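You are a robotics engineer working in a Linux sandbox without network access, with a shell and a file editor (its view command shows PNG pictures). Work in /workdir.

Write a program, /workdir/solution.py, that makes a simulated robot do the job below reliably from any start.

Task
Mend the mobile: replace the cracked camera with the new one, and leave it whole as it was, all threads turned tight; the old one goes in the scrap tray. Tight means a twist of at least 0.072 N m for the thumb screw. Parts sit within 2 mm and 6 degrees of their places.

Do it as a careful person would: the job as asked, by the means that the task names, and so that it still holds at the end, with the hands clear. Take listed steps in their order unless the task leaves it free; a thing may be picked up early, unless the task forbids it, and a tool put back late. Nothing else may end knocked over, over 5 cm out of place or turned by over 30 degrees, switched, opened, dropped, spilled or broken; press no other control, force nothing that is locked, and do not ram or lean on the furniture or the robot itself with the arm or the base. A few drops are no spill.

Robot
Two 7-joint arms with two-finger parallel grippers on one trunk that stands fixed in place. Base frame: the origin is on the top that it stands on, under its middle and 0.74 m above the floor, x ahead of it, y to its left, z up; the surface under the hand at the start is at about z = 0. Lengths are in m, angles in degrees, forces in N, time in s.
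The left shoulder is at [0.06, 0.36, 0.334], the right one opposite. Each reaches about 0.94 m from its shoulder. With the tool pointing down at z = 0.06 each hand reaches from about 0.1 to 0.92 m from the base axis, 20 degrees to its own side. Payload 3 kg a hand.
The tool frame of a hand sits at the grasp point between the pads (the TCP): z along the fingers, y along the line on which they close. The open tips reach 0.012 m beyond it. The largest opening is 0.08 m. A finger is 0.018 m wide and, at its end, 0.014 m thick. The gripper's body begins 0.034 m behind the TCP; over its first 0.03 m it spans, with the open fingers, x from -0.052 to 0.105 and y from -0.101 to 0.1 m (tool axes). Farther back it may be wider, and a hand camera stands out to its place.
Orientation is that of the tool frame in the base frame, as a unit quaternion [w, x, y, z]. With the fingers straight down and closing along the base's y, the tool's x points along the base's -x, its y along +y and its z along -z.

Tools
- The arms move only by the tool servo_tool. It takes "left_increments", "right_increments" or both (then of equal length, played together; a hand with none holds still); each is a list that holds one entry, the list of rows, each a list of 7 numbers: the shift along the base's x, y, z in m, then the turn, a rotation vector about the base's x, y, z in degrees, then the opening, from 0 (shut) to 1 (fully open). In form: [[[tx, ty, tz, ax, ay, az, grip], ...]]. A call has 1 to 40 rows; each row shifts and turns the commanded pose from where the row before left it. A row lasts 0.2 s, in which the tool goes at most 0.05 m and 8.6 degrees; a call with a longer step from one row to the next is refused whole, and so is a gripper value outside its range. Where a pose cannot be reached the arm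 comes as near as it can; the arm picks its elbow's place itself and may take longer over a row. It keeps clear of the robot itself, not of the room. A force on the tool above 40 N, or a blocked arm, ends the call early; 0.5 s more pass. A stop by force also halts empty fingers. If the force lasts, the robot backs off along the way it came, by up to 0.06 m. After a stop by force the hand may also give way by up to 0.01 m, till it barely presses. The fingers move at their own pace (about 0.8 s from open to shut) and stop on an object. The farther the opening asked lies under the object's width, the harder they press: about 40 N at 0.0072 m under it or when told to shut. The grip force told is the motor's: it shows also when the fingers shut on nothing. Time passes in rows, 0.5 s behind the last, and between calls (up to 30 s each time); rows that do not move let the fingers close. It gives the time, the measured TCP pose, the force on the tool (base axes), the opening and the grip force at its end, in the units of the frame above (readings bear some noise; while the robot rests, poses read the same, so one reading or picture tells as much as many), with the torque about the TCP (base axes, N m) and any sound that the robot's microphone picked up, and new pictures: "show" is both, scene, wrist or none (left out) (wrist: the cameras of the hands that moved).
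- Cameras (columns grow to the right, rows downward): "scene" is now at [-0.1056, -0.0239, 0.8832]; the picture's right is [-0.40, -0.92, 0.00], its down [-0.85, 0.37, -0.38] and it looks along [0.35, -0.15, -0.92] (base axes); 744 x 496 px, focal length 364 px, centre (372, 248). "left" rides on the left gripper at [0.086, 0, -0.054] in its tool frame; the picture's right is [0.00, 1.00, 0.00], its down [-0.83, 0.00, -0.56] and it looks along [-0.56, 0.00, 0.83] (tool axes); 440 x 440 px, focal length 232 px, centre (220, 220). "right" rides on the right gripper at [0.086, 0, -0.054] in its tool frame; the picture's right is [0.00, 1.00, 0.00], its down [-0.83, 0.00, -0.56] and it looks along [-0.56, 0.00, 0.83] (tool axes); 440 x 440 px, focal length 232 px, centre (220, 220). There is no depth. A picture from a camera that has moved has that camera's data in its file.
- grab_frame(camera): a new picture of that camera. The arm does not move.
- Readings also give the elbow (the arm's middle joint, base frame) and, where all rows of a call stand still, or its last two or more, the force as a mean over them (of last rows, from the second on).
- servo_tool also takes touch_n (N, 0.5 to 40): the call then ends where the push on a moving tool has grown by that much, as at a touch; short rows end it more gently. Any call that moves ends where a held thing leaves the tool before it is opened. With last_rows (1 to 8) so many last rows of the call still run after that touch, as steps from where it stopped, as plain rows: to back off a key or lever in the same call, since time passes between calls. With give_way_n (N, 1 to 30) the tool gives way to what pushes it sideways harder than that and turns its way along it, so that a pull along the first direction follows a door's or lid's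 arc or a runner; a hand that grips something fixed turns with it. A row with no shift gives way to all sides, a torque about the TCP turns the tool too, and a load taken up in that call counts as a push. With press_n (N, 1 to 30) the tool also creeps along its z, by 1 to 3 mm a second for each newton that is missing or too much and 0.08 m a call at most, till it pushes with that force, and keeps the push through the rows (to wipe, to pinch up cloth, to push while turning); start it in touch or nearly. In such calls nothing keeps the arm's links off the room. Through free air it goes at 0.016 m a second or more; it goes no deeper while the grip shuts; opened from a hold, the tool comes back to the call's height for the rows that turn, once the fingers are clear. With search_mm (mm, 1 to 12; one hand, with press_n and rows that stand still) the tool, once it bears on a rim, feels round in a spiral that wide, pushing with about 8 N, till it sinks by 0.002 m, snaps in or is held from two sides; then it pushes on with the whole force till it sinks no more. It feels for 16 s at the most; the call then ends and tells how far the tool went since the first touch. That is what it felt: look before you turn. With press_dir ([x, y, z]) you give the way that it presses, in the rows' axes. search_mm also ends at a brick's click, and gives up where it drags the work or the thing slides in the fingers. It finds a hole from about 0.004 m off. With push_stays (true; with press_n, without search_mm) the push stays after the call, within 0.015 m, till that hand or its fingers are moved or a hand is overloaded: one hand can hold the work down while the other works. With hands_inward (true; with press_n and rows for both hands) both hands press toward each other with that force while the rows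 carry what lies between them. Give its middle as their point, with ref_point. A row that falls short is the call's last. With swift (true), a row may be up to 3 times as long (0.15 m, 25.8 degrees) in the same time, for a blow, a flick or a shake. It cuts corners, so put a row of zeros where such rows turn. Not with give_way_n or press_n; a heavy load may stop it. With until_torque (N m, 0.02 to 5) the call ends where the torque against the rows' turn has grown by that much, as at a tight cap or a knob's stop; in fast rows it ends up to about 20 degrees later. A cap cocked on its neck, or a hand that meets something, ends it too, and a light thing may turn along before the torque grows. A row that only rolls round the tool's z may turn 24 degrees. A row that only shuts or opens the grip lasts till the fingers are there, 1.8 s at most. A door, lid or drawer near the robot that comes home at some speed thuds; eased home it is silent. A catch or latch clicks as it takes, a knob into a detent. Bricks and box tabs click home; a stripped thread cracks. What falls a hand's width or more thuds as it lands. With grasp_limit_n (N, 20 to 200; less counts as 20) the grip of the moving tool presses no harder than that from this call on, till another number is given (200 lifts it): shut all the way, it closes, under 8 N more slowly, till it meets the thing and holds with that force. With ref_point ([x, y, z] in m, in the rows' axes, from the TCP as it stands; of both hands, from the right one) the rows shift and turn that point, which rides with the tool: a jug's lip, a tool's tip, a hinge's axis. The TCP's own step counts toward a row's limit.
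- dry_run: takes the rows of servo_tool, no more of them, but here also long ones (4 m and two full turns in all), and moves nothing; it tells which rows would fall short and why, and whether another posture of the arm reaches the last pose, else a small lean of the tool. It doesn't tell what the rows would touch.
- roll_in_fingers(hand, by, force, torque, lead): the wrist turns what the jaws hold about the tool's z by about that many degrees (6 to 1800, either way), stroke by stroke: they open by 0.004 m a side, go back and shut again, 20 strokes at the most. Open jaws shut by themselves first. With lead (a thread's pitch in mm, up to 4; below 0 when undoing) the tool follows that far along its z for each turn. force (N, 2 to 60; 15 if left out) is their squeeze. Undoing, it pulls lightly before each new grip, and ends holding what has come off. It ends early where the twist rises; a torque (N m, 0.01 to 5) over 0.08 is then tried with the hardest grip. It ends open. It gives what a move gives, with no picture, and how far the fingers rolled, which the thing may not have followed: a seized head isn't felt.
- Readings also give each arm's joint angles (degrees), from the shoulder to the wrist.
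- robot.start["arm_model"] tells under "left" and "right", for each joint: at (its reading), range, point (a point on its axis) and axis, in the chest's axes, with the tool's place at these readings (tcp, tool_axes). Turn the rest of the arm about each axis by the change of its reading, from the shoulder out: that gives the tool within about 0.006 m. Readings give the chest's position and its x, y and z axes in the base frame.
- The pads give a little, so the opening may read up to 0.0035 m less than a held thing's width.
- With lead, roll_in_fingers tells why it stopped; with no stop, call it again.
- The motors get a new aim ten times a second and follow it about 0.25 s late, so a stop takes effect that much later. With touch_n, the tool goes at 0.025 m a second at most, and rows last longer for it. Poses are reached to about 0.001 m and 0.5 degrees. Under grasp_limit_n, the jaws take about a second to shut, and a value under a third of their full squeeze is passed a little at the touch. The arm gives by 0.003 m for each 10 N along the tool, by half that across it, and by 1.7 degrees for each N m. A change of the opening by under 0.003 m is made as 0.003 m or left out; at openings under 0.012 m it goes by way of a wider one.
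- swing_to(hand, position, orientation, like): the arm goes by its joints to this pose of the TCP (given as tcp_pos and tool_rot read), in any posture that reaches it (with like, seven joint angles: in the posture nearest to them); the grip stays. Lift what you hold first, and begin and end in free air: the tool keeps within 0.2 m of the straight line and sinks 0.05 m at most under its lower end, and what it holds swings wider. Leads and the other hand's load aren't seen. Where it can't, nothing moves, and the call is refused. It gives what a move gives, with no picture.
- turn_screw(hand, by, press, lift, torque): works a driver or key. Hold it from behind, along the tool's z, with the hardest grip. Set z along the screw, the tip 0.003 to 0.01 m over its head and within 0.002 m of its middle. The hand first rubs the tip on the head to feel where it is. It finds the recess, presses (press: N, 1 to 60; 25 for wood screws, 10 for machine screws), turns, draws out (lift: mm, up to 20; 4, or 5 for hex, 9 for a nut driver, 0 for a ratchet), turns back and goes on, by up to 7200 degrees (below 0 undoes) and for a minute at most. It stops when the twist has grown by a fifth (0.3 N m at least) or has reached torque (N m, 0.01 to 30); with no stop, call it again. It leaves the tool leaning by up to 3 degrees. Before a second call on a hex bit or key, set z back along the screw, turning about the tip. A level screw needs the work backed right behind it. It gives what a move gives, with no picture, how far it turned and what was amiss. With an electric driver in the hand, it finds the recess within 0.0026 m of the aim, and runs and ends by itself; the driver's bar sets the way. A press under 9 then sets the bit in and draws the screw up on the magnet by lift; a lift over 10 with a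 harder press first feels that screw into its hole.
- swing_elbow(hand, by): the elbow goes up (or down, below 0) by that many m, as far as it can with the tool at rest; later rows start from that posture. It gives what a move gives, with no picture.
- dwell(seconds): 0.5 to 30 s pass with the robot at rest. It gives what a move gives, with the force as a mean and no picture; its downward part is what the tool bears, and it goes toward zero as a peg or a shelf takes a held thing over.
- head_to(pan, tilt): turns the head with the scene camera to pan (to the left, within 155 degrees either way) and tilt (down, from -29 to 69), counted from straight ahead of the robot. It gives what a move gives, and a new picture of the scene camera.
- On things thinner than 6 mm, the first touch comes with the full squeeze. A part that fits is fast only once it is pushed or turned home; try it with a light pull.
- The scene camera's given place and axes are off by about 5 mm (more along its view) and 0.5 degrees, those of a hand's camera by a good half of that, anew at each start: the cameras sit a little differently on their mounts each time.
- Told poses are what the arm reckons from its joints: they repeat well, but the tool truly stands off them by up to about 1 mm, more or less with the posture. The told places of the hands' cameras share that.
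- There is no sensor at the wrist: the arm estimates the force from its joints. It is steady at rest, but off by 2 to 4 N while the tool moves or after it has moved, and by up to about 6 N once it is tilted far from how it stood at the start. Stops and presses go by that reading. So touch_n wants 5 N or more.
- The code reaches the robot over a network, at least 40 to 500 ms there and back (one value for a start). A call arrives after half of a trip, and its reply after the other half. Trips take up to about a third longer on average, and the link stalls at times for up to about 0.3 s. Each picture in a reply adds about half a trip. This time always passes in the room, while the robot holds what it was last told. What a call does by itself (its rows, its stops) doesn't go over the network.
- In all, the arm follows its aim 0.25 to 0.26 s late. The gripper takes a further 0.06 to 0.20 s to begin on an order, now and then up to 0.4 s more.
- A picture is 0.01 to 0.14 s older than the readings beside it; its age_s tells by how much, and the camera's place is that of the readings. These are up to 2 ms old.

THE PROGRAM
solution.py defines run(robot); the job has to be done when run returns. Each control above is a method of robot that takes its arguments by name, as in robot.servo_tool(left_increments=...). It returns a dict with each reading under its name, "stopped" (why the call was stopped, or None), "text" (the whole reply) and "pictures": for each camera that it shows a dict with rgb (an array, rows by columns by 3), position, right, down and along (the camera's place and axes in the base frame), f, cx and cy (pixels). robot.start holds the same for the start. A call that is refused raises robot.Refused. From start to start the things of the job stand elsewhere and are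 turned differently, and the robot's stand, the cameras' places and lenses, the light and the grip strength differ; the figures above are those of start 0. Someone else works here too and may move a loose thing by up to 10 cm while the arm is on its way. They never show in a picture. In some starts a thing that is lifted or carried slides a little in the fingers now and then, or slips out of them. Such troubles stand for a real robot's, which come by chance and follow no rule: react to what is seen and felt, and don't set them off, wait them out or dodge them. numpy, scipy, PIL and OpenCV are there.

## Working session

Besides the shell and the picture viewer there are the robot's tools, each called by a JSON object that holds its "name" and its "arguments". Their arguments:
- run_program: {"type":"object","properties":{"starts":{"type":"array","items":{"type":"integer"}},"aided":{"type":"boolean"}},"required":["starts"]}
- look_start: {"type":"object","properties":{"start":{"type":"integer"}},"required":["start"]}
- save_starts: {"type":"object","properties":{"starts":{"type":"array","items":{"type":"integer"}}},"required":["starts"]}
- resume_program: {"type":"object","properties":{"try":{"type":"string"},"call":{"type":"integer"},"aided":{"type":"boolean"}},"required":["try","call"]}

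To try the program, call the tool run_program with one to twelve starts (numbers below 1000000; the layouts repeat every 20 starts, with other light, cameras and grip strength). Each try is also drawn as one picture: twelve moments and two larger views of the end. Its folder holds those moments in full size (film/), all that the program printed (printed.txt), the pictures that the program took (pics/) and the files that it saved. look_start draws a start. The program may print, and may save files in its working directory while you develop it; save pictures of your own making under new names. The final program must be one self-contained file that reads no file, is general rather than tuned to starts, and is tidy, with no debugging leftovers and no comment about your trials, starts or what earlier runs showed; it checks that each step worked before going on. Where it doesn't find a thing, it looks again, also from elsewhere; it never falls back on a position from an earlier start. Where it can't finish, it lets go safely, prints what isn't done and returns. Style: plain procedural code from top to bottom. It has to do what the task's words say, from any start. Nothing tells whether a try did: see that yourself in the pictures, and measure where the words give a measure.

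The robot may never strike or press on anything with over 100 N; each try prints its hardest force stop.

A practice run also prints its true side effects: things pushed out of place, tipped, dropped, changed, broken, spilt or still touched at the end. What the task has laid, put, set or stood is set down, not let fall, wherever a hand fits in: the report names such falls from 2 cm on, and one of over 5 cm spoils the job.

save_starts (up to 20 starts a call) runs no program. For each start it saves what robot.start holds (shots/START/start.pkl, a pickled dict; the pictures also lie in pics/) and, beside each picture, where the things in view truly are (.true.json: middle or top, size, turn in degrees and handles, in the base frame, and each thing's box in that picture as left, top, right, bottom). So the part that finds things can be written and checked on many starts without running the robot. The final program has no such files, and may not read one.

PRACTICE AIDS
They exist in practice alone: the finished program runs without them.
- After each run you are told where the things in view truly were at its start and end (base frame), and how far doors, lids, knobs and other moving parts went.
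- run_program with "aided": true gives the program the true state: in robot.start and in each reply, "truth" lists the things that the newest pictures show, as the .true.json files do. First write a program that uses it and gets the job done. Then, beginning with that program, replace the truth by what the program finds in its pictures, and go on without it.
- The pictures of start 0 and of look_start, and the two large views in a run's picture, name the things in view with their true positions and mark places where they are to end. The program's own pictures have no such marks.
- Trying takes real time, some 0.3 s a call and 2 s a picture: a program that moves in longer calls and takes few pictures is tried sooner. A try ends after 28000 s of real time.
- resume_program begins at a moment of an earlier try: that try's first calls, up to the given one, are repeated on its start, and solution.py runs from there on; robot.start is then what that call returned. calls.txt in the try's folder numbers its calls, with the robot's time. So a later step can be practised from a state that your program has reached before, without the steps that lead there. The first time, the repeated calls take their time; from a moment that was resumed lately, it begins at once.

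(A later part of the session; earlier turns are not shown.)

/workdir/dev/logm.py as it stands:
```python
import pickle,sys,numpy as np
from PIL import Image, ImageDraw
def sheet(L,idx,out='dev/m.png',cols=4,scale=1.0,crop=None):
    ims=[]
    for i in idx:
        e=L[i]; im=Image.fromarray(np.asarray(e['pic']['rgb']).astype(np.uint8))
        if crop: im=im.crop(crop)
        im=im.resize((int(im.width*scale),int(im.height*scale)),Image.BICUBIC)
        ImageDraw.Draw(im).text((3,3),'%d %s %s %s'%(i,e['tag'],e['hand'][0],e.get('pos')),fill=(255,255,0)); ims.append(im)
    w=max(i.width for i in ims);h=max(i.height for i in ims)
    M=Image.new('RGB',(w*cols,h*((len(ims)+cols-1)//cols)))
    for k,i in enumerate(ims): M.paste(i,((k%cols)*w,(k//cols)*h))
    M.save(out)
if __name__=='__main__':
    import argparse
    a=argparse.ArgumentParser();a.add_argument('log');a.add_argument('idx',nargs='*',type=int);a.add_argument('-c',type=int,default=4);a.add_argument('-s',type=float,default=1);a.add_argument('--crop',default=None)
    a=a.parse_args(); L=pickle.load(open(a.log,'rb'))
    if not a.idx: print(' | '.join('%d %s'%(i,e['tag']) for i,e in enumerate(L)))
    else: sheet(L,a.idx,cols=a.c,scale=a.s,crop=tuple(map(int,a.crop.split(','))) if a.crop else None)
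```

View /workdir/dev/m.png

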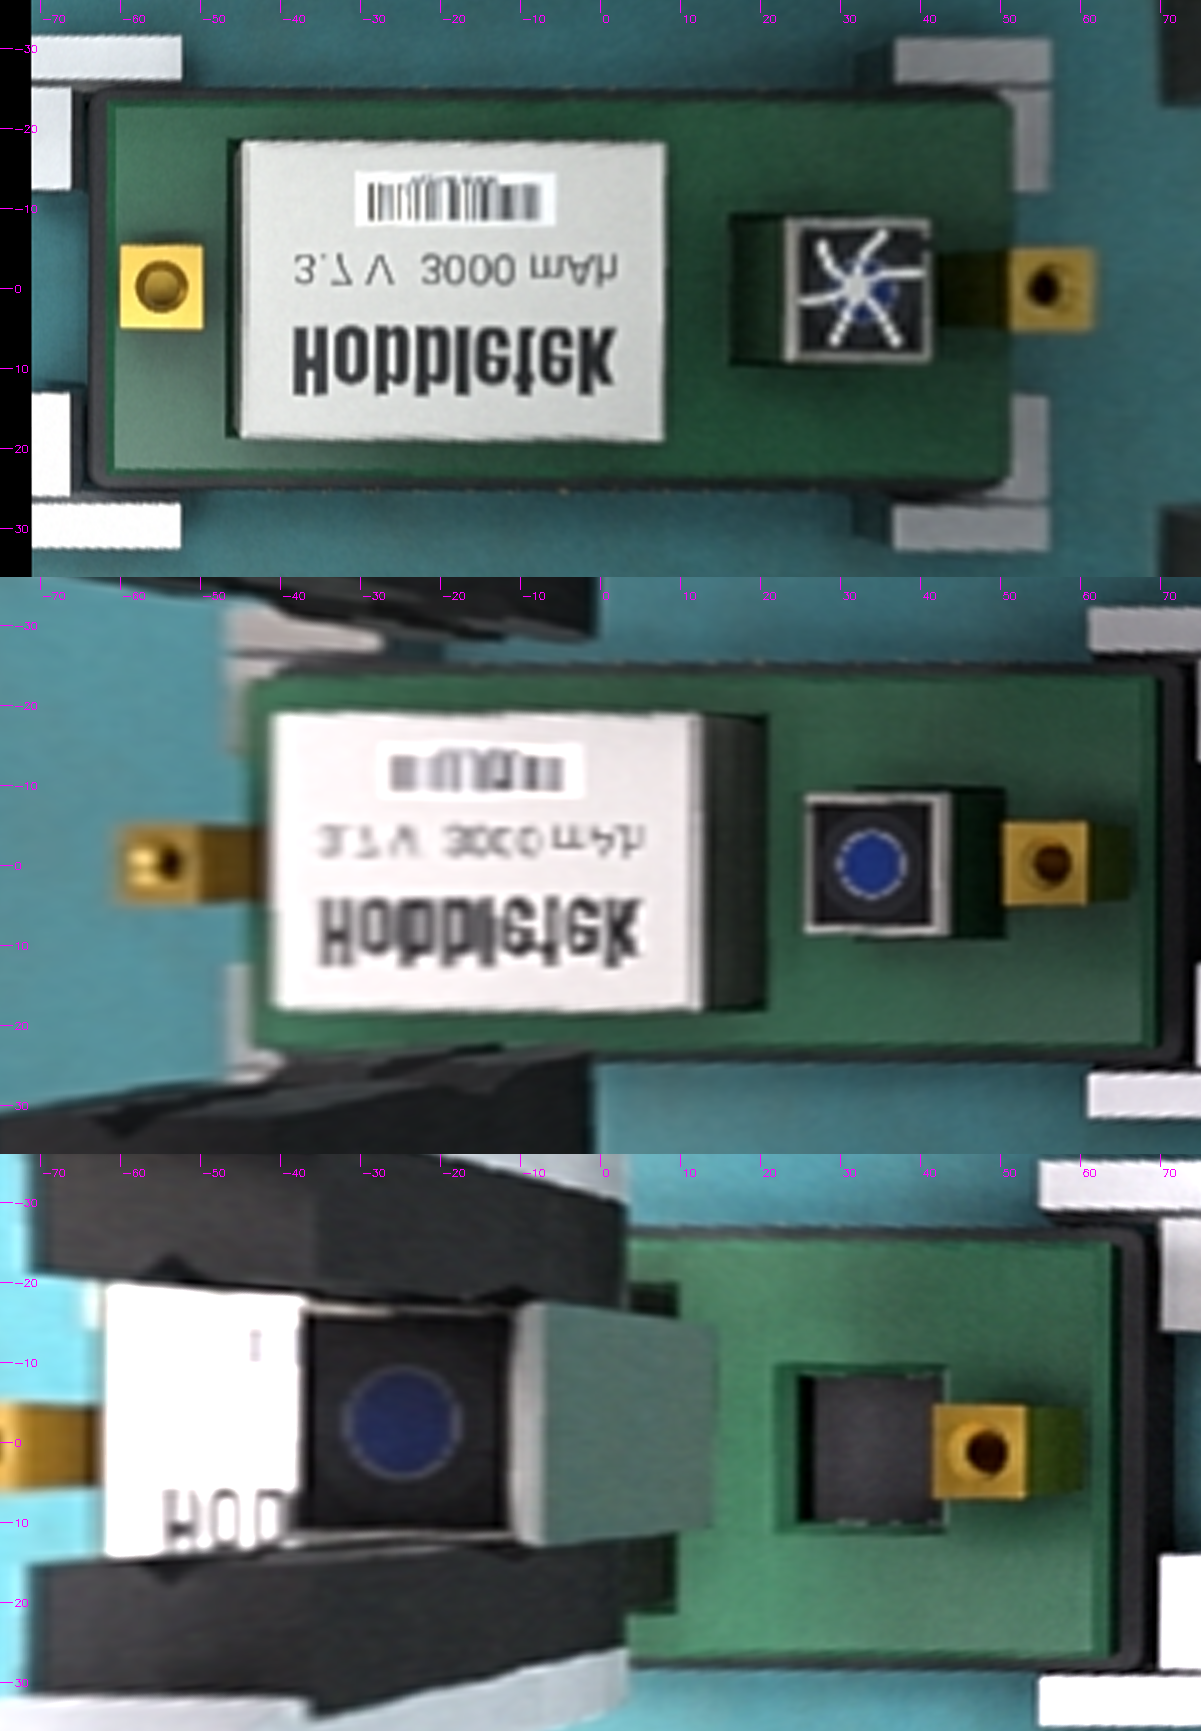

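View /workdir/dev/m2.png

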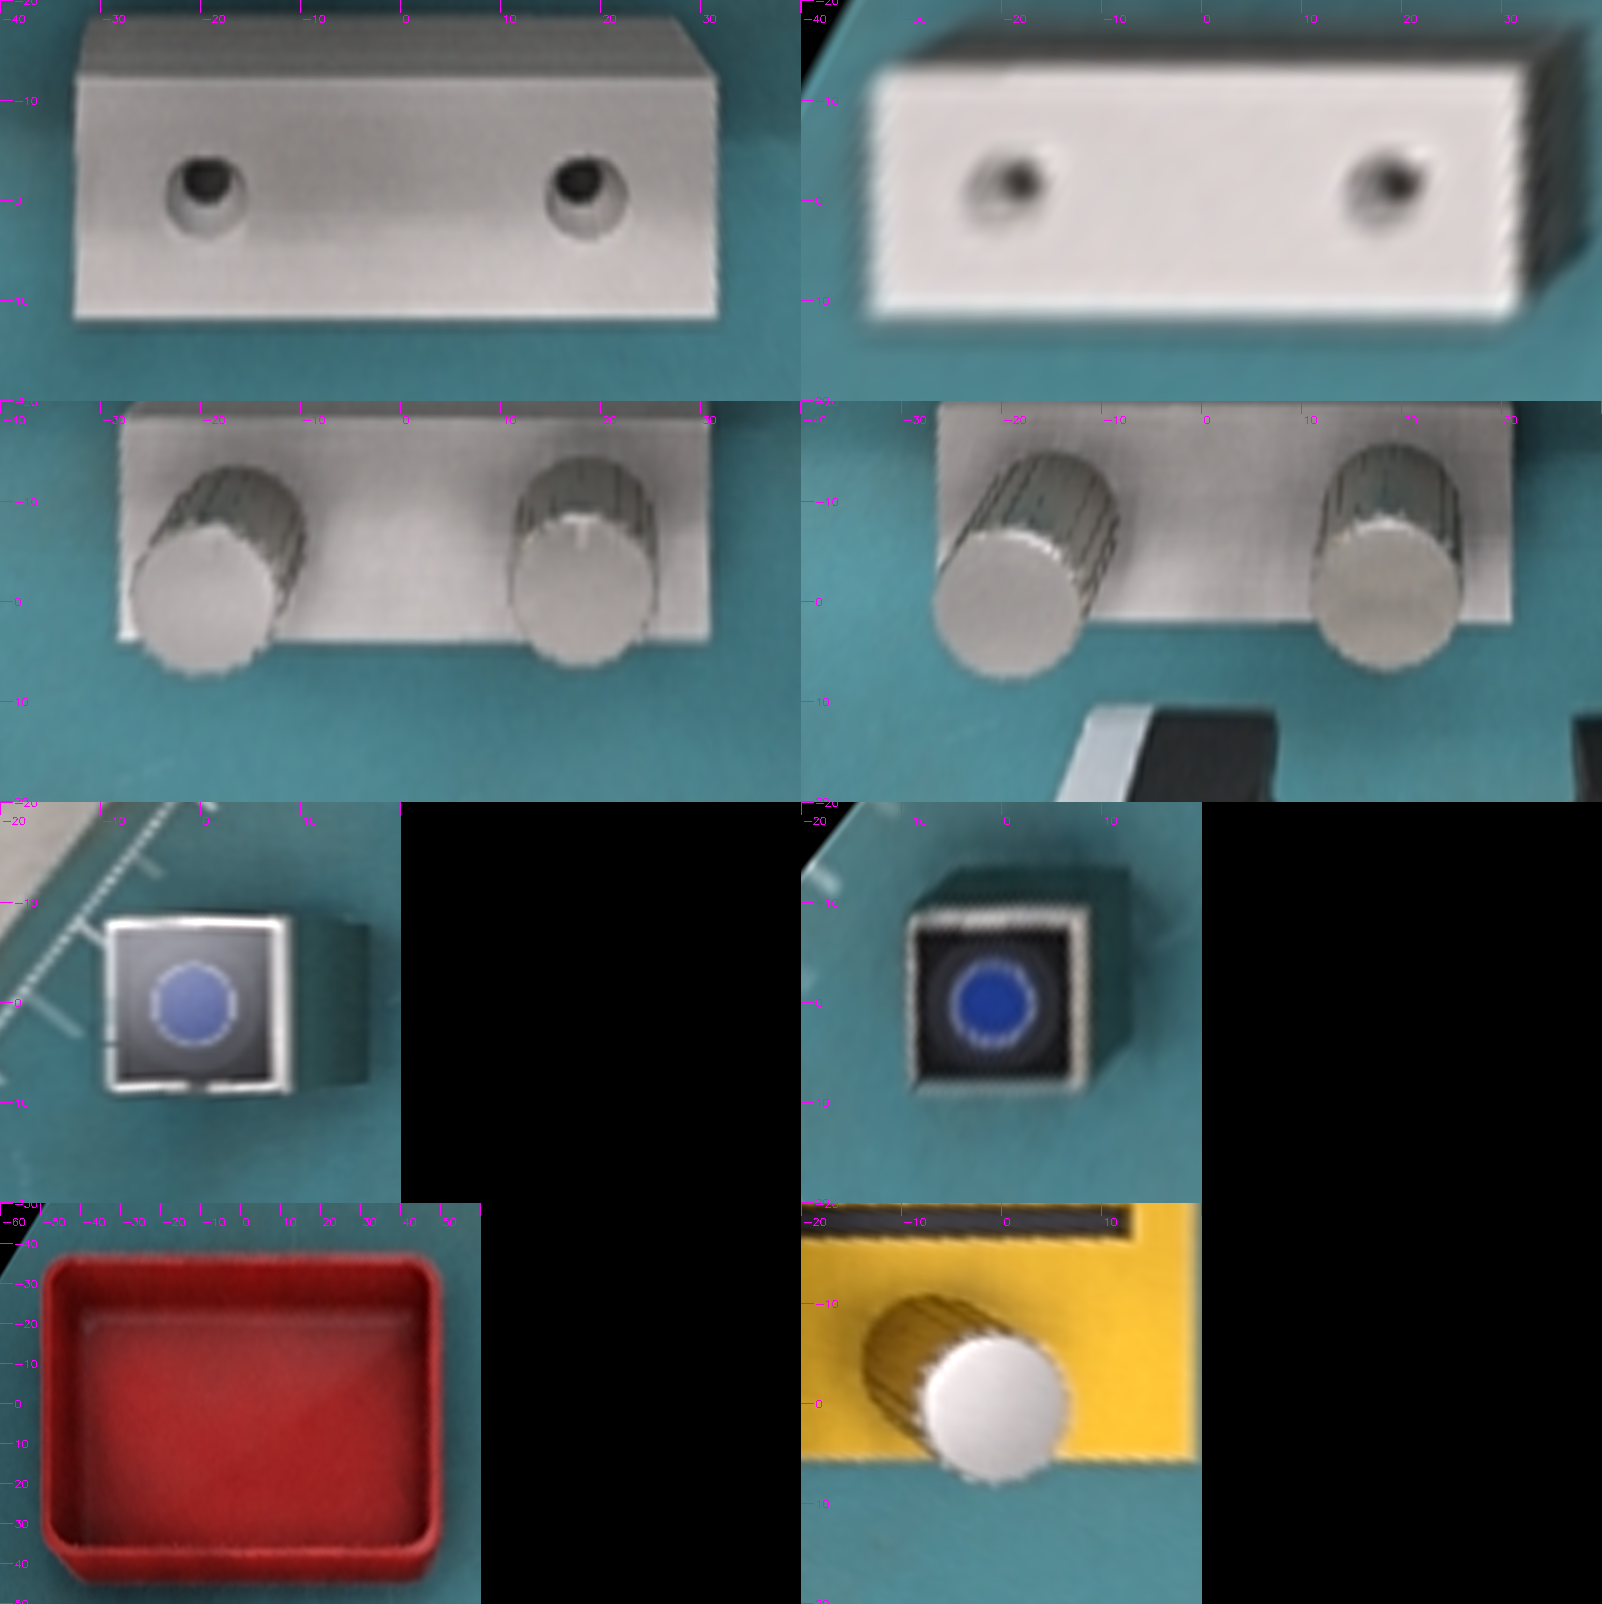

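```bash
cd /workdir && python3 dev/logm.py runs/013_start0/log.pkl 12 13 14 15 16 17 18 24 26 62 63 64 65 66 67 75 80 82 83 84 45 46 47 48 50 -c 5 -s 3 --crop 160,250,280,370
```

```text
(no output)
```

View /workdir/dev/m.png

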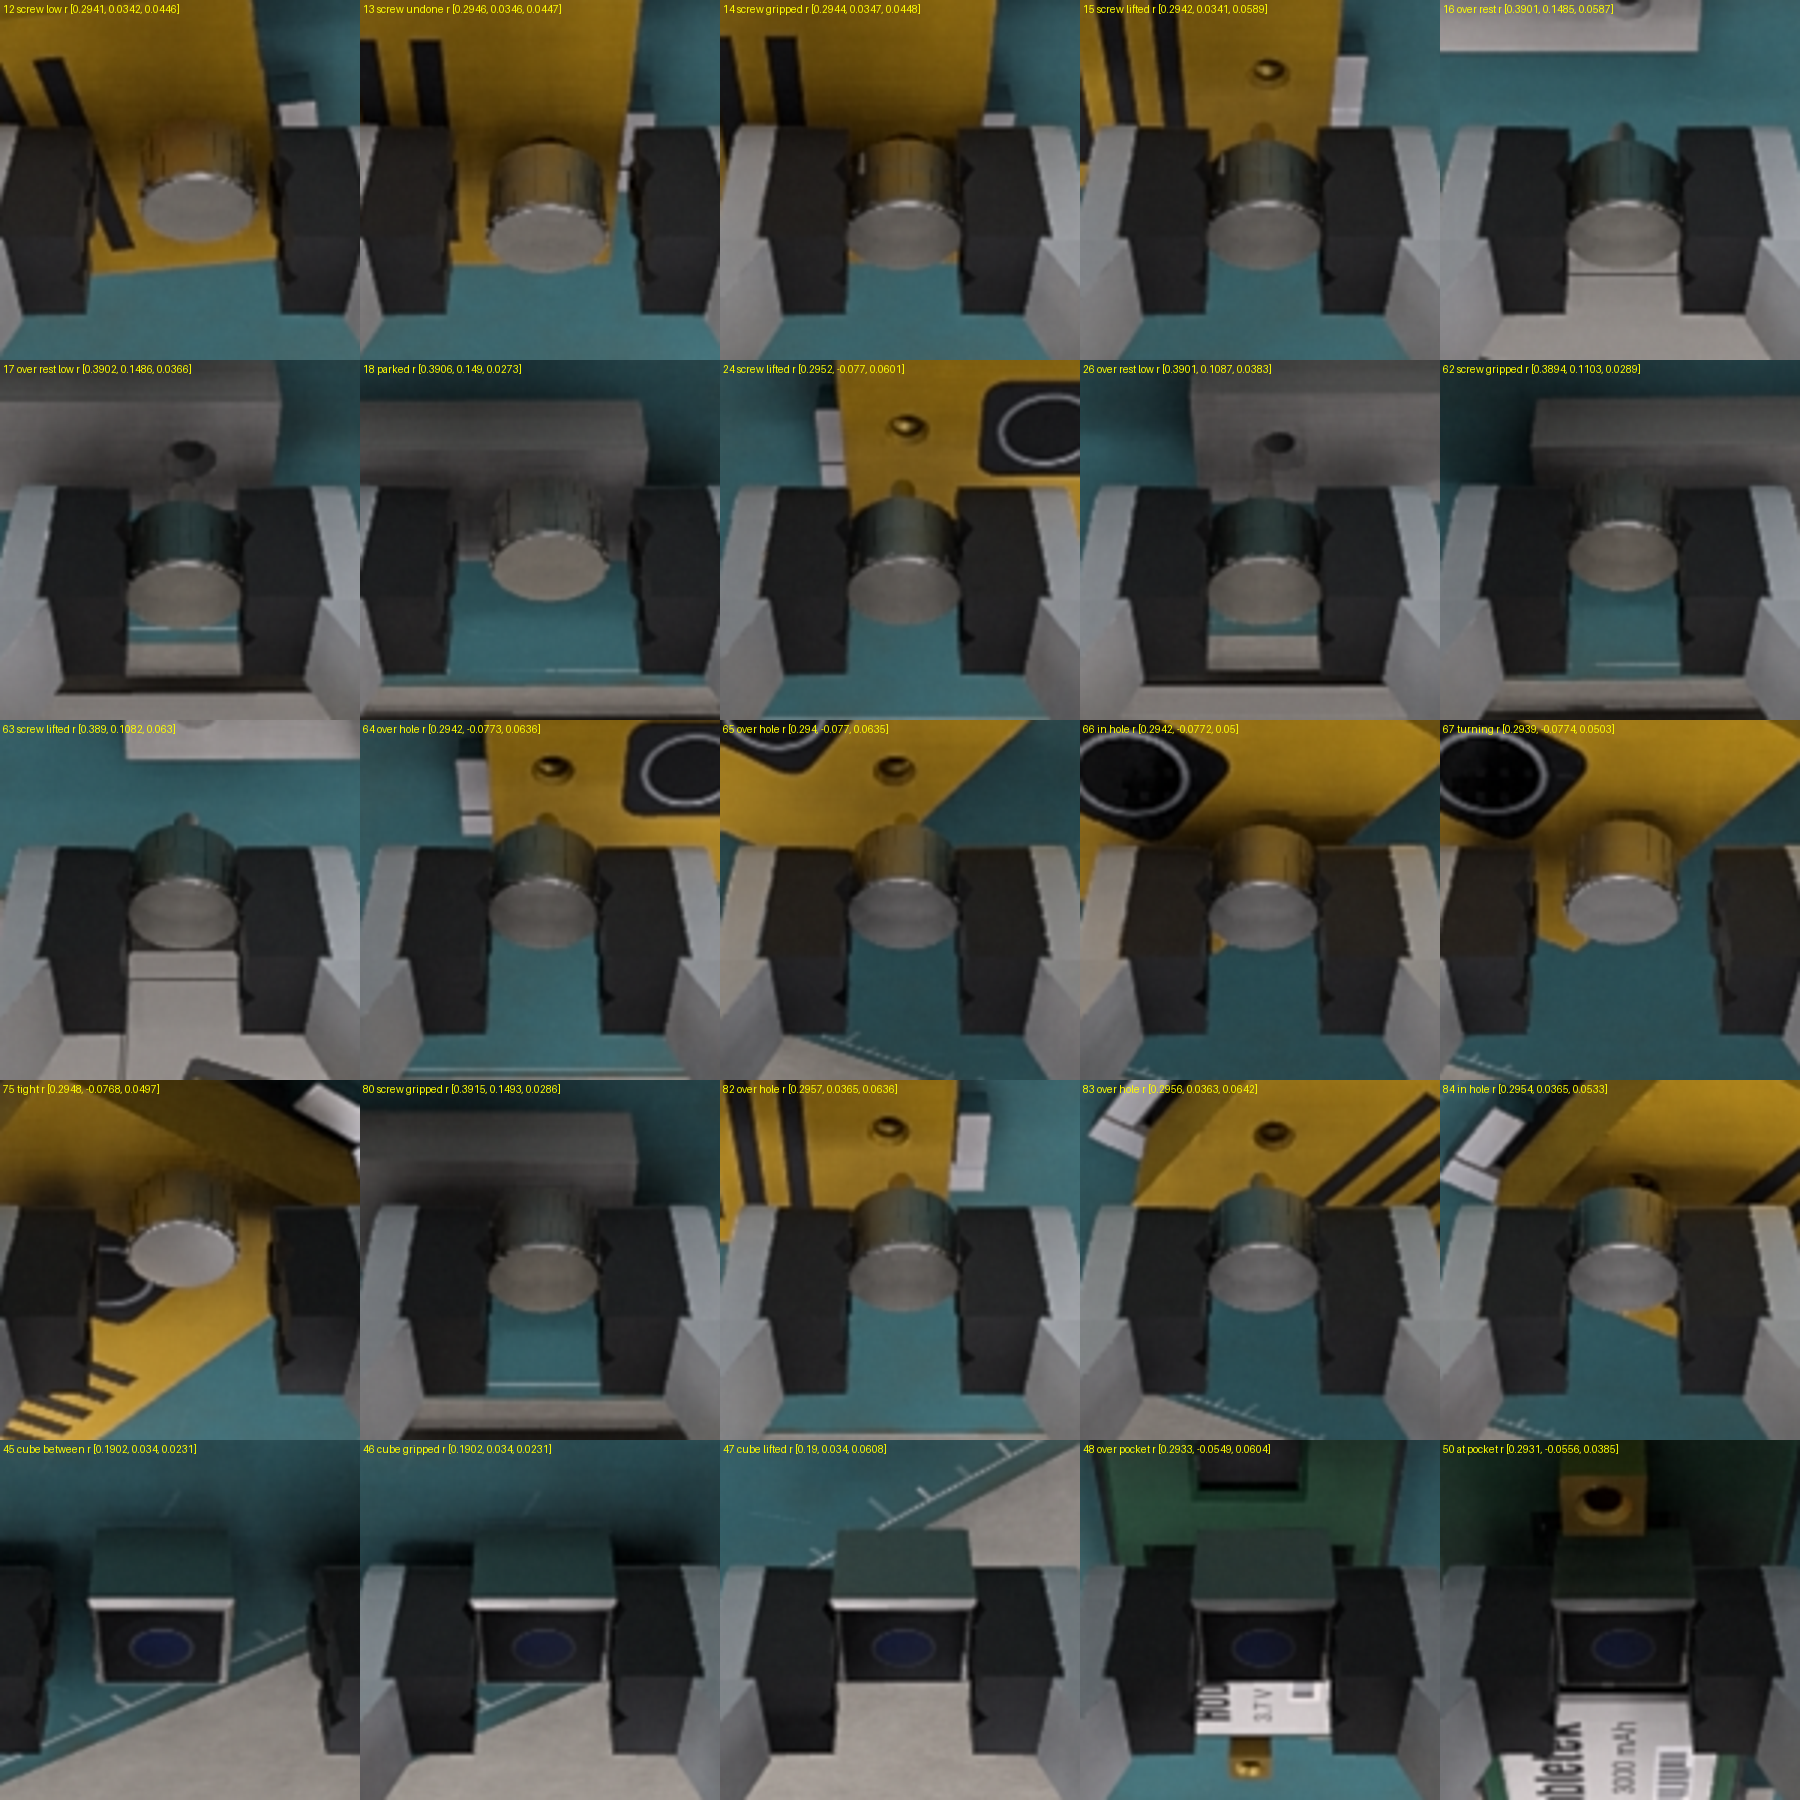

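```bash
cd /workdir && ls && ls dev runs && cat dev/eng.py
```

```text
dev
pics
runs
shots
solution.py
start0
dev:
eng.py
geo.py
lib0.py
logm.py
m.png
m2.png
mont.py
sheet0.png
sheet1.png
skel.py
skel2.py
t1.py
t2.py
t3.py

runs:
002_start0
003_start0
004_start0
005_start0
006_start0
007_start0
008_start0
009_start0
010_start0
011_start0
012_start0
013_start0
014_start20
014_start21
014_start23
014_start28
014_start31
014_start34
import numpy as np, cv2, pickle
from scipy.optimize import least_squares
from scipy.spatial.transform import Rotation as Rot
from scipy.ndimage import map_coordinates
TCP_IN_CAMERA = np.array([0.0, 0.0862*0.8274-0.055*0.5616, 0.0862*0.5616+0.055*0.8274])
def mkview(e, mount=None):
    p = e['pic']; rgb = np.asarray(p['rgb']).astype(np.float32)
    v = dict(rgb=rgb, axes=np.array([p['right'], p['down'], p['along']]).T, f=p['f'], c=np.array([p['cx'], p['cy']]) - 0.5)
    if e['hand'] == 'scene':
        v['eye'] = np.array(p['position'])
    else:
        v['tcp'] = np.array(e['pos']); v['eye'] = v['tcp'] - v['axes'] @ TCP_IN_CAMERA; v['width'] = e['width']
    v['mount'] = np.zeros(6) if mount is None else mount
    return v
def camera(v, mount=None):
    m = v['mount'] if mount is None else mount
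    return v['eye'] + v['axes'] @ m[:3], v['axes'] @ Rot.from_rotvec(m[3:]).as_matrix()
def project(v, P, mount=None):
    eye, axes = camera(v, mount)
    d = (P - eye) @ axes
    return v['c'] + v['f'] * d[..., :2] / np.maximum(d[..., 2:], 1e-3)
def placed(pose, P):
    return P @ Rot.from_euler('xyz', pose[3:], degrees=True).as_matrix().T + pose[:3]
def ortho(v, pose, hx, hy, res, z=0):
    xs = np.arange(-hx, hx + res / 2, res); ys = np.arange(-hy, hy + res / 2, res)
    G = np.stack([*np.meshgrid(xs, ys), np.full((len(ys), len(xs)), z)], -1)
    uv = project(v, placed(pose, G)).astype(np.float32)
    return cv2.remap(v['rgb'], uv[..., 0], uv[..., 1], cv2.INTER_CUBIC)
def gridded(im, hx, hy, res, step=0.01, gain=1.0):
    im = np.clip(im * gain, 0, 255).astype(np.uint8).copy()
    for x in np.arange(-np.floor(hx / step), np.floor(hx / step) + 1) * step:
        u = int(round((x + hx) / res)); cv2.line(im, (u, 0), (u, 12), (255, 0, 255), 1); cv2.putText(im, '%d' % round(x * 1000), (u + 2, 22), 0, 0.35, (255, 0, 255))
    for y in np.arange(-np.floor(hy / step), np.floor(hy / step) + 1) * step:
        u = int(round((y + hy) / res)); cv2.line(im, (0, u), (12, u), (255, 0, 255), 1); cv2.putText(im, '%d' % round(y * 1000), (14, u + 4), 0, 0.35, (255, 0, 255))
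    return im
def save(ims, cols=1, out='dev/m.png'):
    h = max(i.shape[0] for i in ims); w = max(i.shape[1] for i in ims); rows = (len(ims) + cols - 1) // cols
    M = np.zeros((rows * h, cols * w, 3), np.uint8)
    for k, i in enumerate(ims): M[k // cols * h:k // cols * h + i.shape[0], k % cols * w:k % cols * w + i.shape[1]] = np.clip(i, 0, 255)
    cv2.imwrite(out, M[..., ::-1])
def load(run): return pickle.load(open(f'runs/{run}/log.pkl', 'rb'))

def box(x, y, hx, hy, z=0.0, step=0.003, sign=1, margin=0.001):
    """Edge points of a rectangle: x, y, z and the way toward the brighter side."""
    rows = []
    for s in (-1, 1):
        rows += [[x + s * hx, y + t, z, -s * sign, 0] for t in np.linspace(margin - hy, hy - margin, max(1, round(2 * hy / step)))] if hy > step / 2 else []
        rows += [[x + t, y + s * hy, z, 0, -s * sign] for t in (np.linspace(margin - hx, hx - margin, round(2 * hx / step)) if hx > step else [0])]
    return np.array(rows)
def disc(x, y, r, z=0.0, n=16, sign=1):
    a = np.arange(n) * 2 * np.pi / n
    return np.c_[x + r * np.cos(a), y + r * np.sin(a), np.full(n, z), -sign * np.cos(a), -sign * np.sin(a)]
def cover_model(L=0.066, W=0.029, s0=-0.040, ds=0.008, sw=0.002, sl=0.022, wx=0.033, wh=0.011):
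    return np.vstack([box(0, 0, L, W, step=0.004, margin=0.003), box(wx, 0, wh, wh, sign=-1, margin=0.004)] + [box(s0 + ds * k, 0, sw, sl, step=0.006, sign=-1, margin=0.002) for k in range(7)])
GAMMA = 2.2; FLOOR = 0.002; REL = 0.1
def red(v): return (v['rgb'][..., 0] / 255) ** GAMMA
def edges(v, img, model, pose, reach, mount=None):
    """Where the model's edges show in the picture: points, normals, and which ones were seen."""
    P = placed(pose, model[:, :3])
    uv = project(v, P, mount)
    along = project(v, placed(pose, model[:, :3] + 1e-4 * np.c_[-model[:, 4], model[:, 3], np.zeros(len(model))]), mount) - uv
    across = project(v, placed(pose, model[:, :3] + 1e-4 * np.c_[model[:, 3:5], np.zeros(len(model))]), mount) - uv
    along /= np.linalg.norm(along, axis=1, keepdims=True) + 1e-12
    n = along[:, ::-1] * [1, -1]
    n *= np.sign((n * across).sum(1, keepdims=True))
    s = np.arange(-reach - 1, reach + 1.01, 0.5)
    at = uv[:, None, None] + s[:, None, None] * n[:, None, None] + np.array([-0.8, 0, 0.8])[:, None] * along[:, None, None]
    prof = map_coordinates(img, [at[..., 1], at[..., 0]], order=1, mode='nearest').mean(2)
    rise = prof[:, 3:] - prof[:, :-3]
    rise = (rise[:, 1:] + rise[:, :-1]) / 2
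    s = s[2:-2]
    a, b, c = rise[:, :-2], rise[:, 1:-1], rise[:, 2:]
    peak = (b >= a) & (b > c) & (b > FLOOR + REL * prof[:, 3:-3])
    k = np.argmax(peak * np.sqrt(abs(b)) * np.exp(-0.5 * (s[1:-1] / reach) ** 2), axis=1)
    i = np.arange(len(k))
    shift = s[k + 1] + 0.25 * (a - c)[i, k] / np.minimum((a - 2 * b + c)[i, k], -1e-9)
    ok = peak[i, k] & (uv > 2).all(1) & (uv < np.array(img.shape[::-1]) - 3).all(1)
    return uv + shift[:, None] * n, n, ok
def misfit(v, model, pose, found, mount=None):
    uv, n, ok = found
    return ((project(v, placed(pose, model[ok, :3]), mount) - uv[ok]) * n[ok]).sum(1)
def fit(v, img, model, pose, free=(0, 1, 5), reaches=(4, 2.5, 1.5)):
    pose = np.array(pose, float); free = list(free); unit = np.array([1e-3] * 3 + [1.0] * 3)[free]
    def moved(d):
        q = pose.copy(); q[free] += d * unit; return q
    for reach in reaches:
        found = edges(v, img, model, pose, reach)
        pose = moved(least_squares(lambda d: np.r_[misfit(v, model, moved(d), found), 0.02 * d], np.zeros(len(free)), loss='cauchy', f_scale=reach / 4).x)
    e = misfit(v, model, pose, found)
    return pose, (abs(e) < 0.8).sum() / len(model), np.sqrt(np.mean(np.minimum(e ** 2, 1))) if len(e) else 9
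def scan(v, img, model, centre, z, half, yaws, res=0.001, top=1):
    """Best places of the model within half of centre."""
    r = int(np.hypot(model[:, 0], model[:, 1]).max() / res) + 2
    nx, ny = (np.array(half) / res).astype(int) * np.ones(2, int)
    gx, gy = np.meshgrid(centre[0] + res * np.arange(-nx - r, nx + r + 1), centre[1] + res * np.arange(-ny - r, ny + r + 1))
    uv = project(v, np.stack([gx, gy, np.full_like(gx, z)], -1)).astype(np.float32)
    flat = cv2.remap(np.log(img + 0.005) / 2, uv[..., 0], uv[..., 1], cv2.INTER_LINEAR, borderMode=cv2.BORDER_REPLICATE)
    flat = cv2.GaussianBlur(flat, (0, 0), 0.8)
    dx, dy = cv2.Sobel(flat, cv2.CV_32F, 1, 0) / 8, cv2.Sobel(flat, cv2.CV_32F, 0, 1) / 8
    seen = (uv > 0).all(-1) & (uv < np.array(img.shape[::-1]) - 1).all(-1)
    w = seen / (np.hypot(dx, dy) + 0.04)
    dx, dy = (dx * w).astype(np.float32), (dy * w).astype(np.float32)
    best = np.full((2 * ny + 1, 2 * nx + 1), -1, np.float32); turn = np.zeros_like(best)
    for yaw in yaws:
        c, s = np.cos(np.radians(yaw)), np.sin(np.radians(yaw)); R = np.array([[c, s], [-s, c]])
        score = np.zeros_like(best)
        for (i, j), (a, b) in zip(np.round(model[:, :2] @ R / res).astype(int) + r, (model[:, 3:5] @ R / len(model)).astype(np.float32)):
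            score += a * dx[j:j + 2 * ny + 1, i:i + 2 * nx + 1] + b * dy[j:j + 2 * ny + 1, i:i + 2 * nx + 1]
        turn[score > best] = yaw; best = np.maximum(best, score)
    out = []
    for _ in range(top):
        j, i = np.unravel_index(best.argmax(), best.shape)
        out.append((np.array([gx[j + r, i + r], gy[j + r, i + r], z, 0, 0, turn[j, i]]), float(best[j, i])))
        cv2.circle(best, (int(i), int(j)), max(3, r // 2), -1, -1)
    return out
def overlay(v, model, pose, scale=2, col=(255, 0, 255), im=None, gain=1.2):
    if im is None: im = cv2.resize(np.clip(v['rgb'] * gain, 0, 255).astype(np.uint8), None, fx=scale, fy=scale, interpolation=cv2.INTER_CUBIC)
    for u in project(v, placed(pose, model[:, :3])):
        cv2.circle(im, (int(((u[0] + 0.5) * scale - 0.5) * 16), int(((u[1] + 0.5) * scale - 0.5) * 16)), 20, col, -1, cv2.LINE_AA, 4)
    return im
def calibrate(views, model, pose, verbose=False):
    founds = []
    for v in views:
        cands = []
        for dz in (-0.006, 0, 0.006):
            (p, s), = scan(v, red(v), model, pose[:2], pose[2] + dz, 0.02, pose[5] + np.arange(-3, 3.1, 1.5))
            cands.append((s, p))
        s, p = max(cands, key=lambda t: t[0])
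        p, q, e = fit(v, red(v), model, p, range(6), (4, 3, 2, 1.5))
        if verbose: print('  view', np.round(p[:3] * 1000, 2), np.round(p[3:], 2), 'scan %.2f q %.2f rms %.2f' % (s, q, e))
        founds.append(edges(v, red(v), model, p, 1.5))
    def parts(d):
        return pose + np.r_[d[:2] * 1e-3, 0, 0, 0, d[2]], np.r_[d[3:6] * 1e-3, np.radians(d[6:9])]
    def res(d):
        p, m = parts(d)
        return np.concatenate([misfit(v, model, p, f, m) for v, f in zip(views, founds)] + [d[6:9] * 2])
    r = least_squares(res, np.zeros(9), loss='soft_l1', f_scale=0.5)
    return (*parts(r.x), np.sqrt(np.mean(r.fun ** 2)))
COVER = cover_model()
def calibrated(run):
    L = load(run)
    t = [t for t in L[0]['truth'] if t['name'] == 'yellow back cover'][0]
    mounts = {}
    for h in ('left', 'right'):
        vs = [mkview(e) for e in L if e['tag'] == 'calib' and e['hand'] == h]
        p, mounts[h], e = calibrate(vs, COVER, np.array([*t['centre'][:2], 0.032, 0, 0, -90]))
    V = [mkview(e, mounts.get(e['hand'])) for e in L]
    for v, e in zip(V, L): v.update(tag=e['tag'], hand=e['hand'], truth=e['truth'], rot=e.get('rot'))
    return V, p
def true(v, name): return [t for t in v['truth'] if t['name'] == name]
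np.set_printoptions(precision=2, suppress=True, linewidth=200)
```

```bash
cd /workdir && cat dev/skel2.py && cat dev/logm.py && nproc && free -g
```

```text
import numpy as np, cv2, pickle
from scipy.spatial.transform import Rotation as Rot
DOWN = np.diag([-1.0, 1.0, -1.0])
SH = {'left': np.array([0.06, 0.36]), 'right': np.array([0.06, -0.36])}
S = {}
LOG = []
def note(r):
    S['r'] = r
    return r
def pose(hand):
    r = S['r']; q = r[hand + '_tool_rot']
    return np.array(r[hand + '_tcp_pos']), Rot.from_quat([q[1], q[2], q[3], q[0]]).as_matrix()
def ori(yaw):
    return Rot.from_euler('z', yaw, degrees=True).as_matrix() @ DOWN
def yaw_of(R, near=0):
    y = np.degrees(np.arctan2(-R[1, 0], -R[0, 0]))
    return y + 360 * np.round((near - y) / 360)
def show(hand, tag=''):
    r = S['r']; p, R = pose(hand); c = S[hand]
    print(tag, hand[0], 't', r['time_s'], r[hand + '_tcp_pos'], 'err', np.round((p - c['p']) * 1000, 1), 'rot', np.round(Rot.from_matrix(R @ ori(c['yaw']).T).as_rotvec(degrees=True), 2), 'F', r[hand + '_ft_force'], 'w', r[hand + '_gripper_width'], r[hand + '_finger_force'], 'J', [round(j) for j in r[hand + '_joint angles']], r['stopped'] or '')
    for l in r['text'].split('\n'):
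        if not l.startswith(('left', 'right', 'time', 'chest', 'head', 'stopped')): print('    >>', l)
def send(hand, rows, tag='', **kw):
    c = S[hand]
    rows = np.array(rows, float); tot = np.cumsum(rows[:, :6], 0)
    tot = np.c_[np.round(tot[:, :3], 4), np.round(tot[:, 3:], 1)]
    rows[:, :6] = np.diff(np.r_[np.zeros((1, 6)), tot], axis=0)
    r = note(S['robot'].servo_tool(**{hand + '_increments': [[[float(v) for v in x] for x in rows]]}, **kw))
    a = np.array(rows)
    c['p'] = c['p'] + a[:, :3].sum(0); c['yaw'] += a[:, 5].sum(); c['g'] = a[-1, 6]
    if r['stopped']:
        p, R = pose(hand)
        if 'touch_n' in kw and not a[:, :2].any(): c['p'][2] = p[2]
        else:
            c['p'] = p; c['yaw'] = yaw_of(R, c['yaw'])
    show(hand, tag)
    return r
def go(hand, p=None, yaw=None, grip=None, step=0.04, tag='go', **kw):
    c = S[hand]
    d = np.zeros(3) if p is None else np.array(p) - c['p']
    w = 0 if yaw is None else yaw - c['yaw']
    g = c['g'] if grip is None else grip
    n = int(max(1, np.ceil(np.linalg.norm(d) / step), np.ceil(abs(w) / (8 if d.any() else 22.5))))
    return send(hand, [[*(d / n), 0, 0, w / n, g]] * n, tag, **kw)
def rise(hand, z, step=0.02, **kw):
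    return go(hand, [*S[hand]['p'][:2], z], step=step, tag='rise', **kw)
def touch(hand, z, n=7):
    return rise(hand, z, 0.001, touch_n=n)
def grip(hand, g, **kw):
    return send(hand, [[0, 0, 0, 0, 0, 0, g]], 'grip', **kw)
def look(hand, tag):
    r = dict(note(S['robot'].dwell(seconds=0.5)))
    g = S['robot'].grab_frame(camera=hand)
    r['pictures'] = g['pictures']; r['truth'] = g['truth']
    show(hand, 'look ' + tag)
    LOG.append(dict(tag=tag, hand=hand, pic=r['pictures'][hand], pos=r[hand + '_tcp_pos'], rot=r[hand + '_tool_rot'], width=r[hand + '_gripper_width'], joints=r[hand + '_joint angles'], truth=r.get('truth')))
    for t in r['truth'][:0]:
        if t['name'] in ('thumb screw', 'yellow back cover', 'new camera', 'cracked camera', 'rugged mobile', 'scrap tray'):
            print('      ', t['name'], t['centre'], t['yaw'], t['tilt'], t['foot_top_z'])
    return r
def things(r, name):
    return [t for t in r['truth'] if t['name'] == name]
def mid(hand, p):
    d = np.array(p[:2]) - SH[hand]
    return np.degrees(np.arctan2(d[1], d[0])) + (45 if hand == 'right' else -45)
def pick_yaw(yaw, period, near):
    return yaw + period * np.round((near - yaw) / period)
def park(hand):
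    rise(hand, max(S[hand]['p'][2], 0.16), 0.04)
    go(hand, [0.42, 0.36 if hand == 'left' else -0.33, 0.28], 0)
def calib(hand, c):
    s = 1 if hand == 'right' else -1
    go(hand, [c[0], c[1] - 0.1 * s, 0.22], 0)
    look(hand, 'high')
    for y in (0, 90, 180):
        go(hand, [*c, 0.09], s * y, 1.0)
        look(hand, 'calib')
    go(hand, [*c, 0.09], s * 240)
    look(hand, 'calib')
def run_main(robot):
    try:
        main(robot)
    finally:
        pickle.dump(LOG, open('log.pkl', 'wb'))
def init(robot):
    S['robot'] = robot
    note(robot.start)
    for h in ('left', 'right'):
        p, R = pose(h)
        S[h] = dict(p=p, yaw=yaw_of(R, mid(h, p)), g=1.0 if S['r'][h + '_gripper_width'] > 0.07 else 0.0 if S['r'][h + '_finger_force'] > 5 else S['r'][h + '_gripper_width'] / 0.08)

import time
def swing(hand, p, yaw):
    d = np.array(p[:2]) - SH[hand]; az = np.degrees(np.arctan2(d[1], d[0])); s = 1 if hand == 'right' else -1
    q = Rot.from_matrix(ori(yaw)).as_quat()
    r = note(S['robot'].swing_to(hand=hand, position=[float(v) for v in p], orientation=[float(v) for v in (q[3], *q[:3])], like=[s * az, -10, 0, 145, 0, 45, s * (az - yaw)]))
    S[hand].update(p=np.array(p, float), yaw=yaw); show(hand, 'swing')
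def park(hand):
    rise(hand, max(S[hand]['p'][2], 0.16), 0.045)
    swing(hand, [0.45, 0.35 if hand == 'left' else -0.35, 0.36], 0)
def calib(hand, c):
    s = 1 if hand == 'right' else -1
    swing(hand, [c[0] + 0.03, c[1] + 0.1 * s, 0.25], 0)
    look(hand, 'high')
    for y, z in ((0, 0.10), (90, 0.08), (180, 0.07), (250, 0.12)):
        go(hand, [*c, z], s * y, 1.0)
        look(hand, 'calib')
def dry(hand, p, yaw):
    c = S[hand]; d = np.array(p) - c['p']
    r = S['robot'].dry_run(**{hand + '_increments': [[[*map(float, d), 0, 0, float(yaw - c['yaw']), 1.0]]]})
    print('dry', hand, p, yaw, r['text'][:400])
def main(robot):
    t0 = time.time()
    init(robot)
    t = things(robot.start, 'yellow back cover')[0]
    c = np.array(t['centre'][:2])
    park('left'); park('right')
    r = note(robot.head_to(pan=0, tilt=66))
    LOG.append(dict(tag='scene', hand='scene', pic=r['pictures']['scene'], truth=r['truth']))
    S['cube'] = things(r, 'new camera')[0]; S['tray'] = things(r, 'scrap tray')[0]
    calib('left', c)
    go('left', [*c, 0.12], -150)
    ty = S['tray']['centre'][:2]
    for y in (-150, -90, -45):
        dry('left', [*ty, 0.026], y)
    go('left', [*ty, 0.09], -150); look('left', 'tray')
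    park('left')
    calib('right', c)
    h = 'right'
    go(h, [*c, 0.12], 60)
    go(h, [*(c + [0.0955, 0.15]), 0.06], 0, 0.3); look(h, 'rest')
    q = np.array(S['cube']['centre'][:2])
    if q[1] < -0.05: park(h); h = 'left'; swing(h, [c[0], c[1], 0.2], -90)
    else: rise(h, 0.1)
    s = 1 if h == 'right' else -1
    y = pick_yaw(S['cube']['yaw'], 90, s * (170 if q[0] < 0.22 else 90))
    go(h, [*q, 0.12], y, 0.45); r = look(h, 'cube high')
    t = things(r, 'new camera')[0]; q = np.array(t['centre'][:2]); y = pick_yaw(t['yaw'], 90, y)
    go(h, [*q, 0.05], y); r = look(h, 'cube')
    print('real time', time.time() - t0)
def run(robot):
    run_main(robot)
import pickle,sys,numpy as np
from PIL import Image, ImageDraw
def sheet(L,idx,out='dev/m.png',cols=4,scale=1.0,crop=None):
    ims=[]
    for i in idx:
        e=L[i]; im=Image.fromarray(np.asarray(e['pic']['rgb']).astype(np.uint8))
        if crop: im=im.crop(crop)
        im=im.resize((int(im.width*scale),int(im.height*scale)),Image.BICUBIC)
        ImageDraw.Draw(im).text((3,3),'%d %s %s %s'%(i,e['tag'],e['hand'][0],e.get('pos')),fill=(255,255,0)); ims.append(im)
    w=max(i.width for i in ims);h=max(i.height for i in ims)
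    M=Image.new('RGB',(w*cols,h*((len(ims)+cols-1)//cols)))
    for k,i in enumerate(ims): M.paste(i,((k%cols)*w,(k//cols)*h))
    M.save(out)
if __name__=='__main__':
    import argparse
    a=argparse.ArgumentParser();a.add_argument('log');a.add_argument('idx',nargs='*',type=int);a.add_argument('-c',type=int,default=4);a.add_argument('-s',type=float,default=1);a.add_argument('--crop',default=None)
    a=a.parse_args(); L=pickle.load(open(a.log,'rb'))
    if not a.idx: print(' | '.join('%d %s'%(i,e['tag']) for i,e in enumerate(L)))
    else: sheet(L,a.idx,cols=a.c,scale=a.s,crop=tuple(map(int,a.crop.split(','))) if a.crop else None)
2
               total        used        free      shared  buff/cache   available
Mem:               3           0           3           0           0           3
Swap:              0           0           0
```

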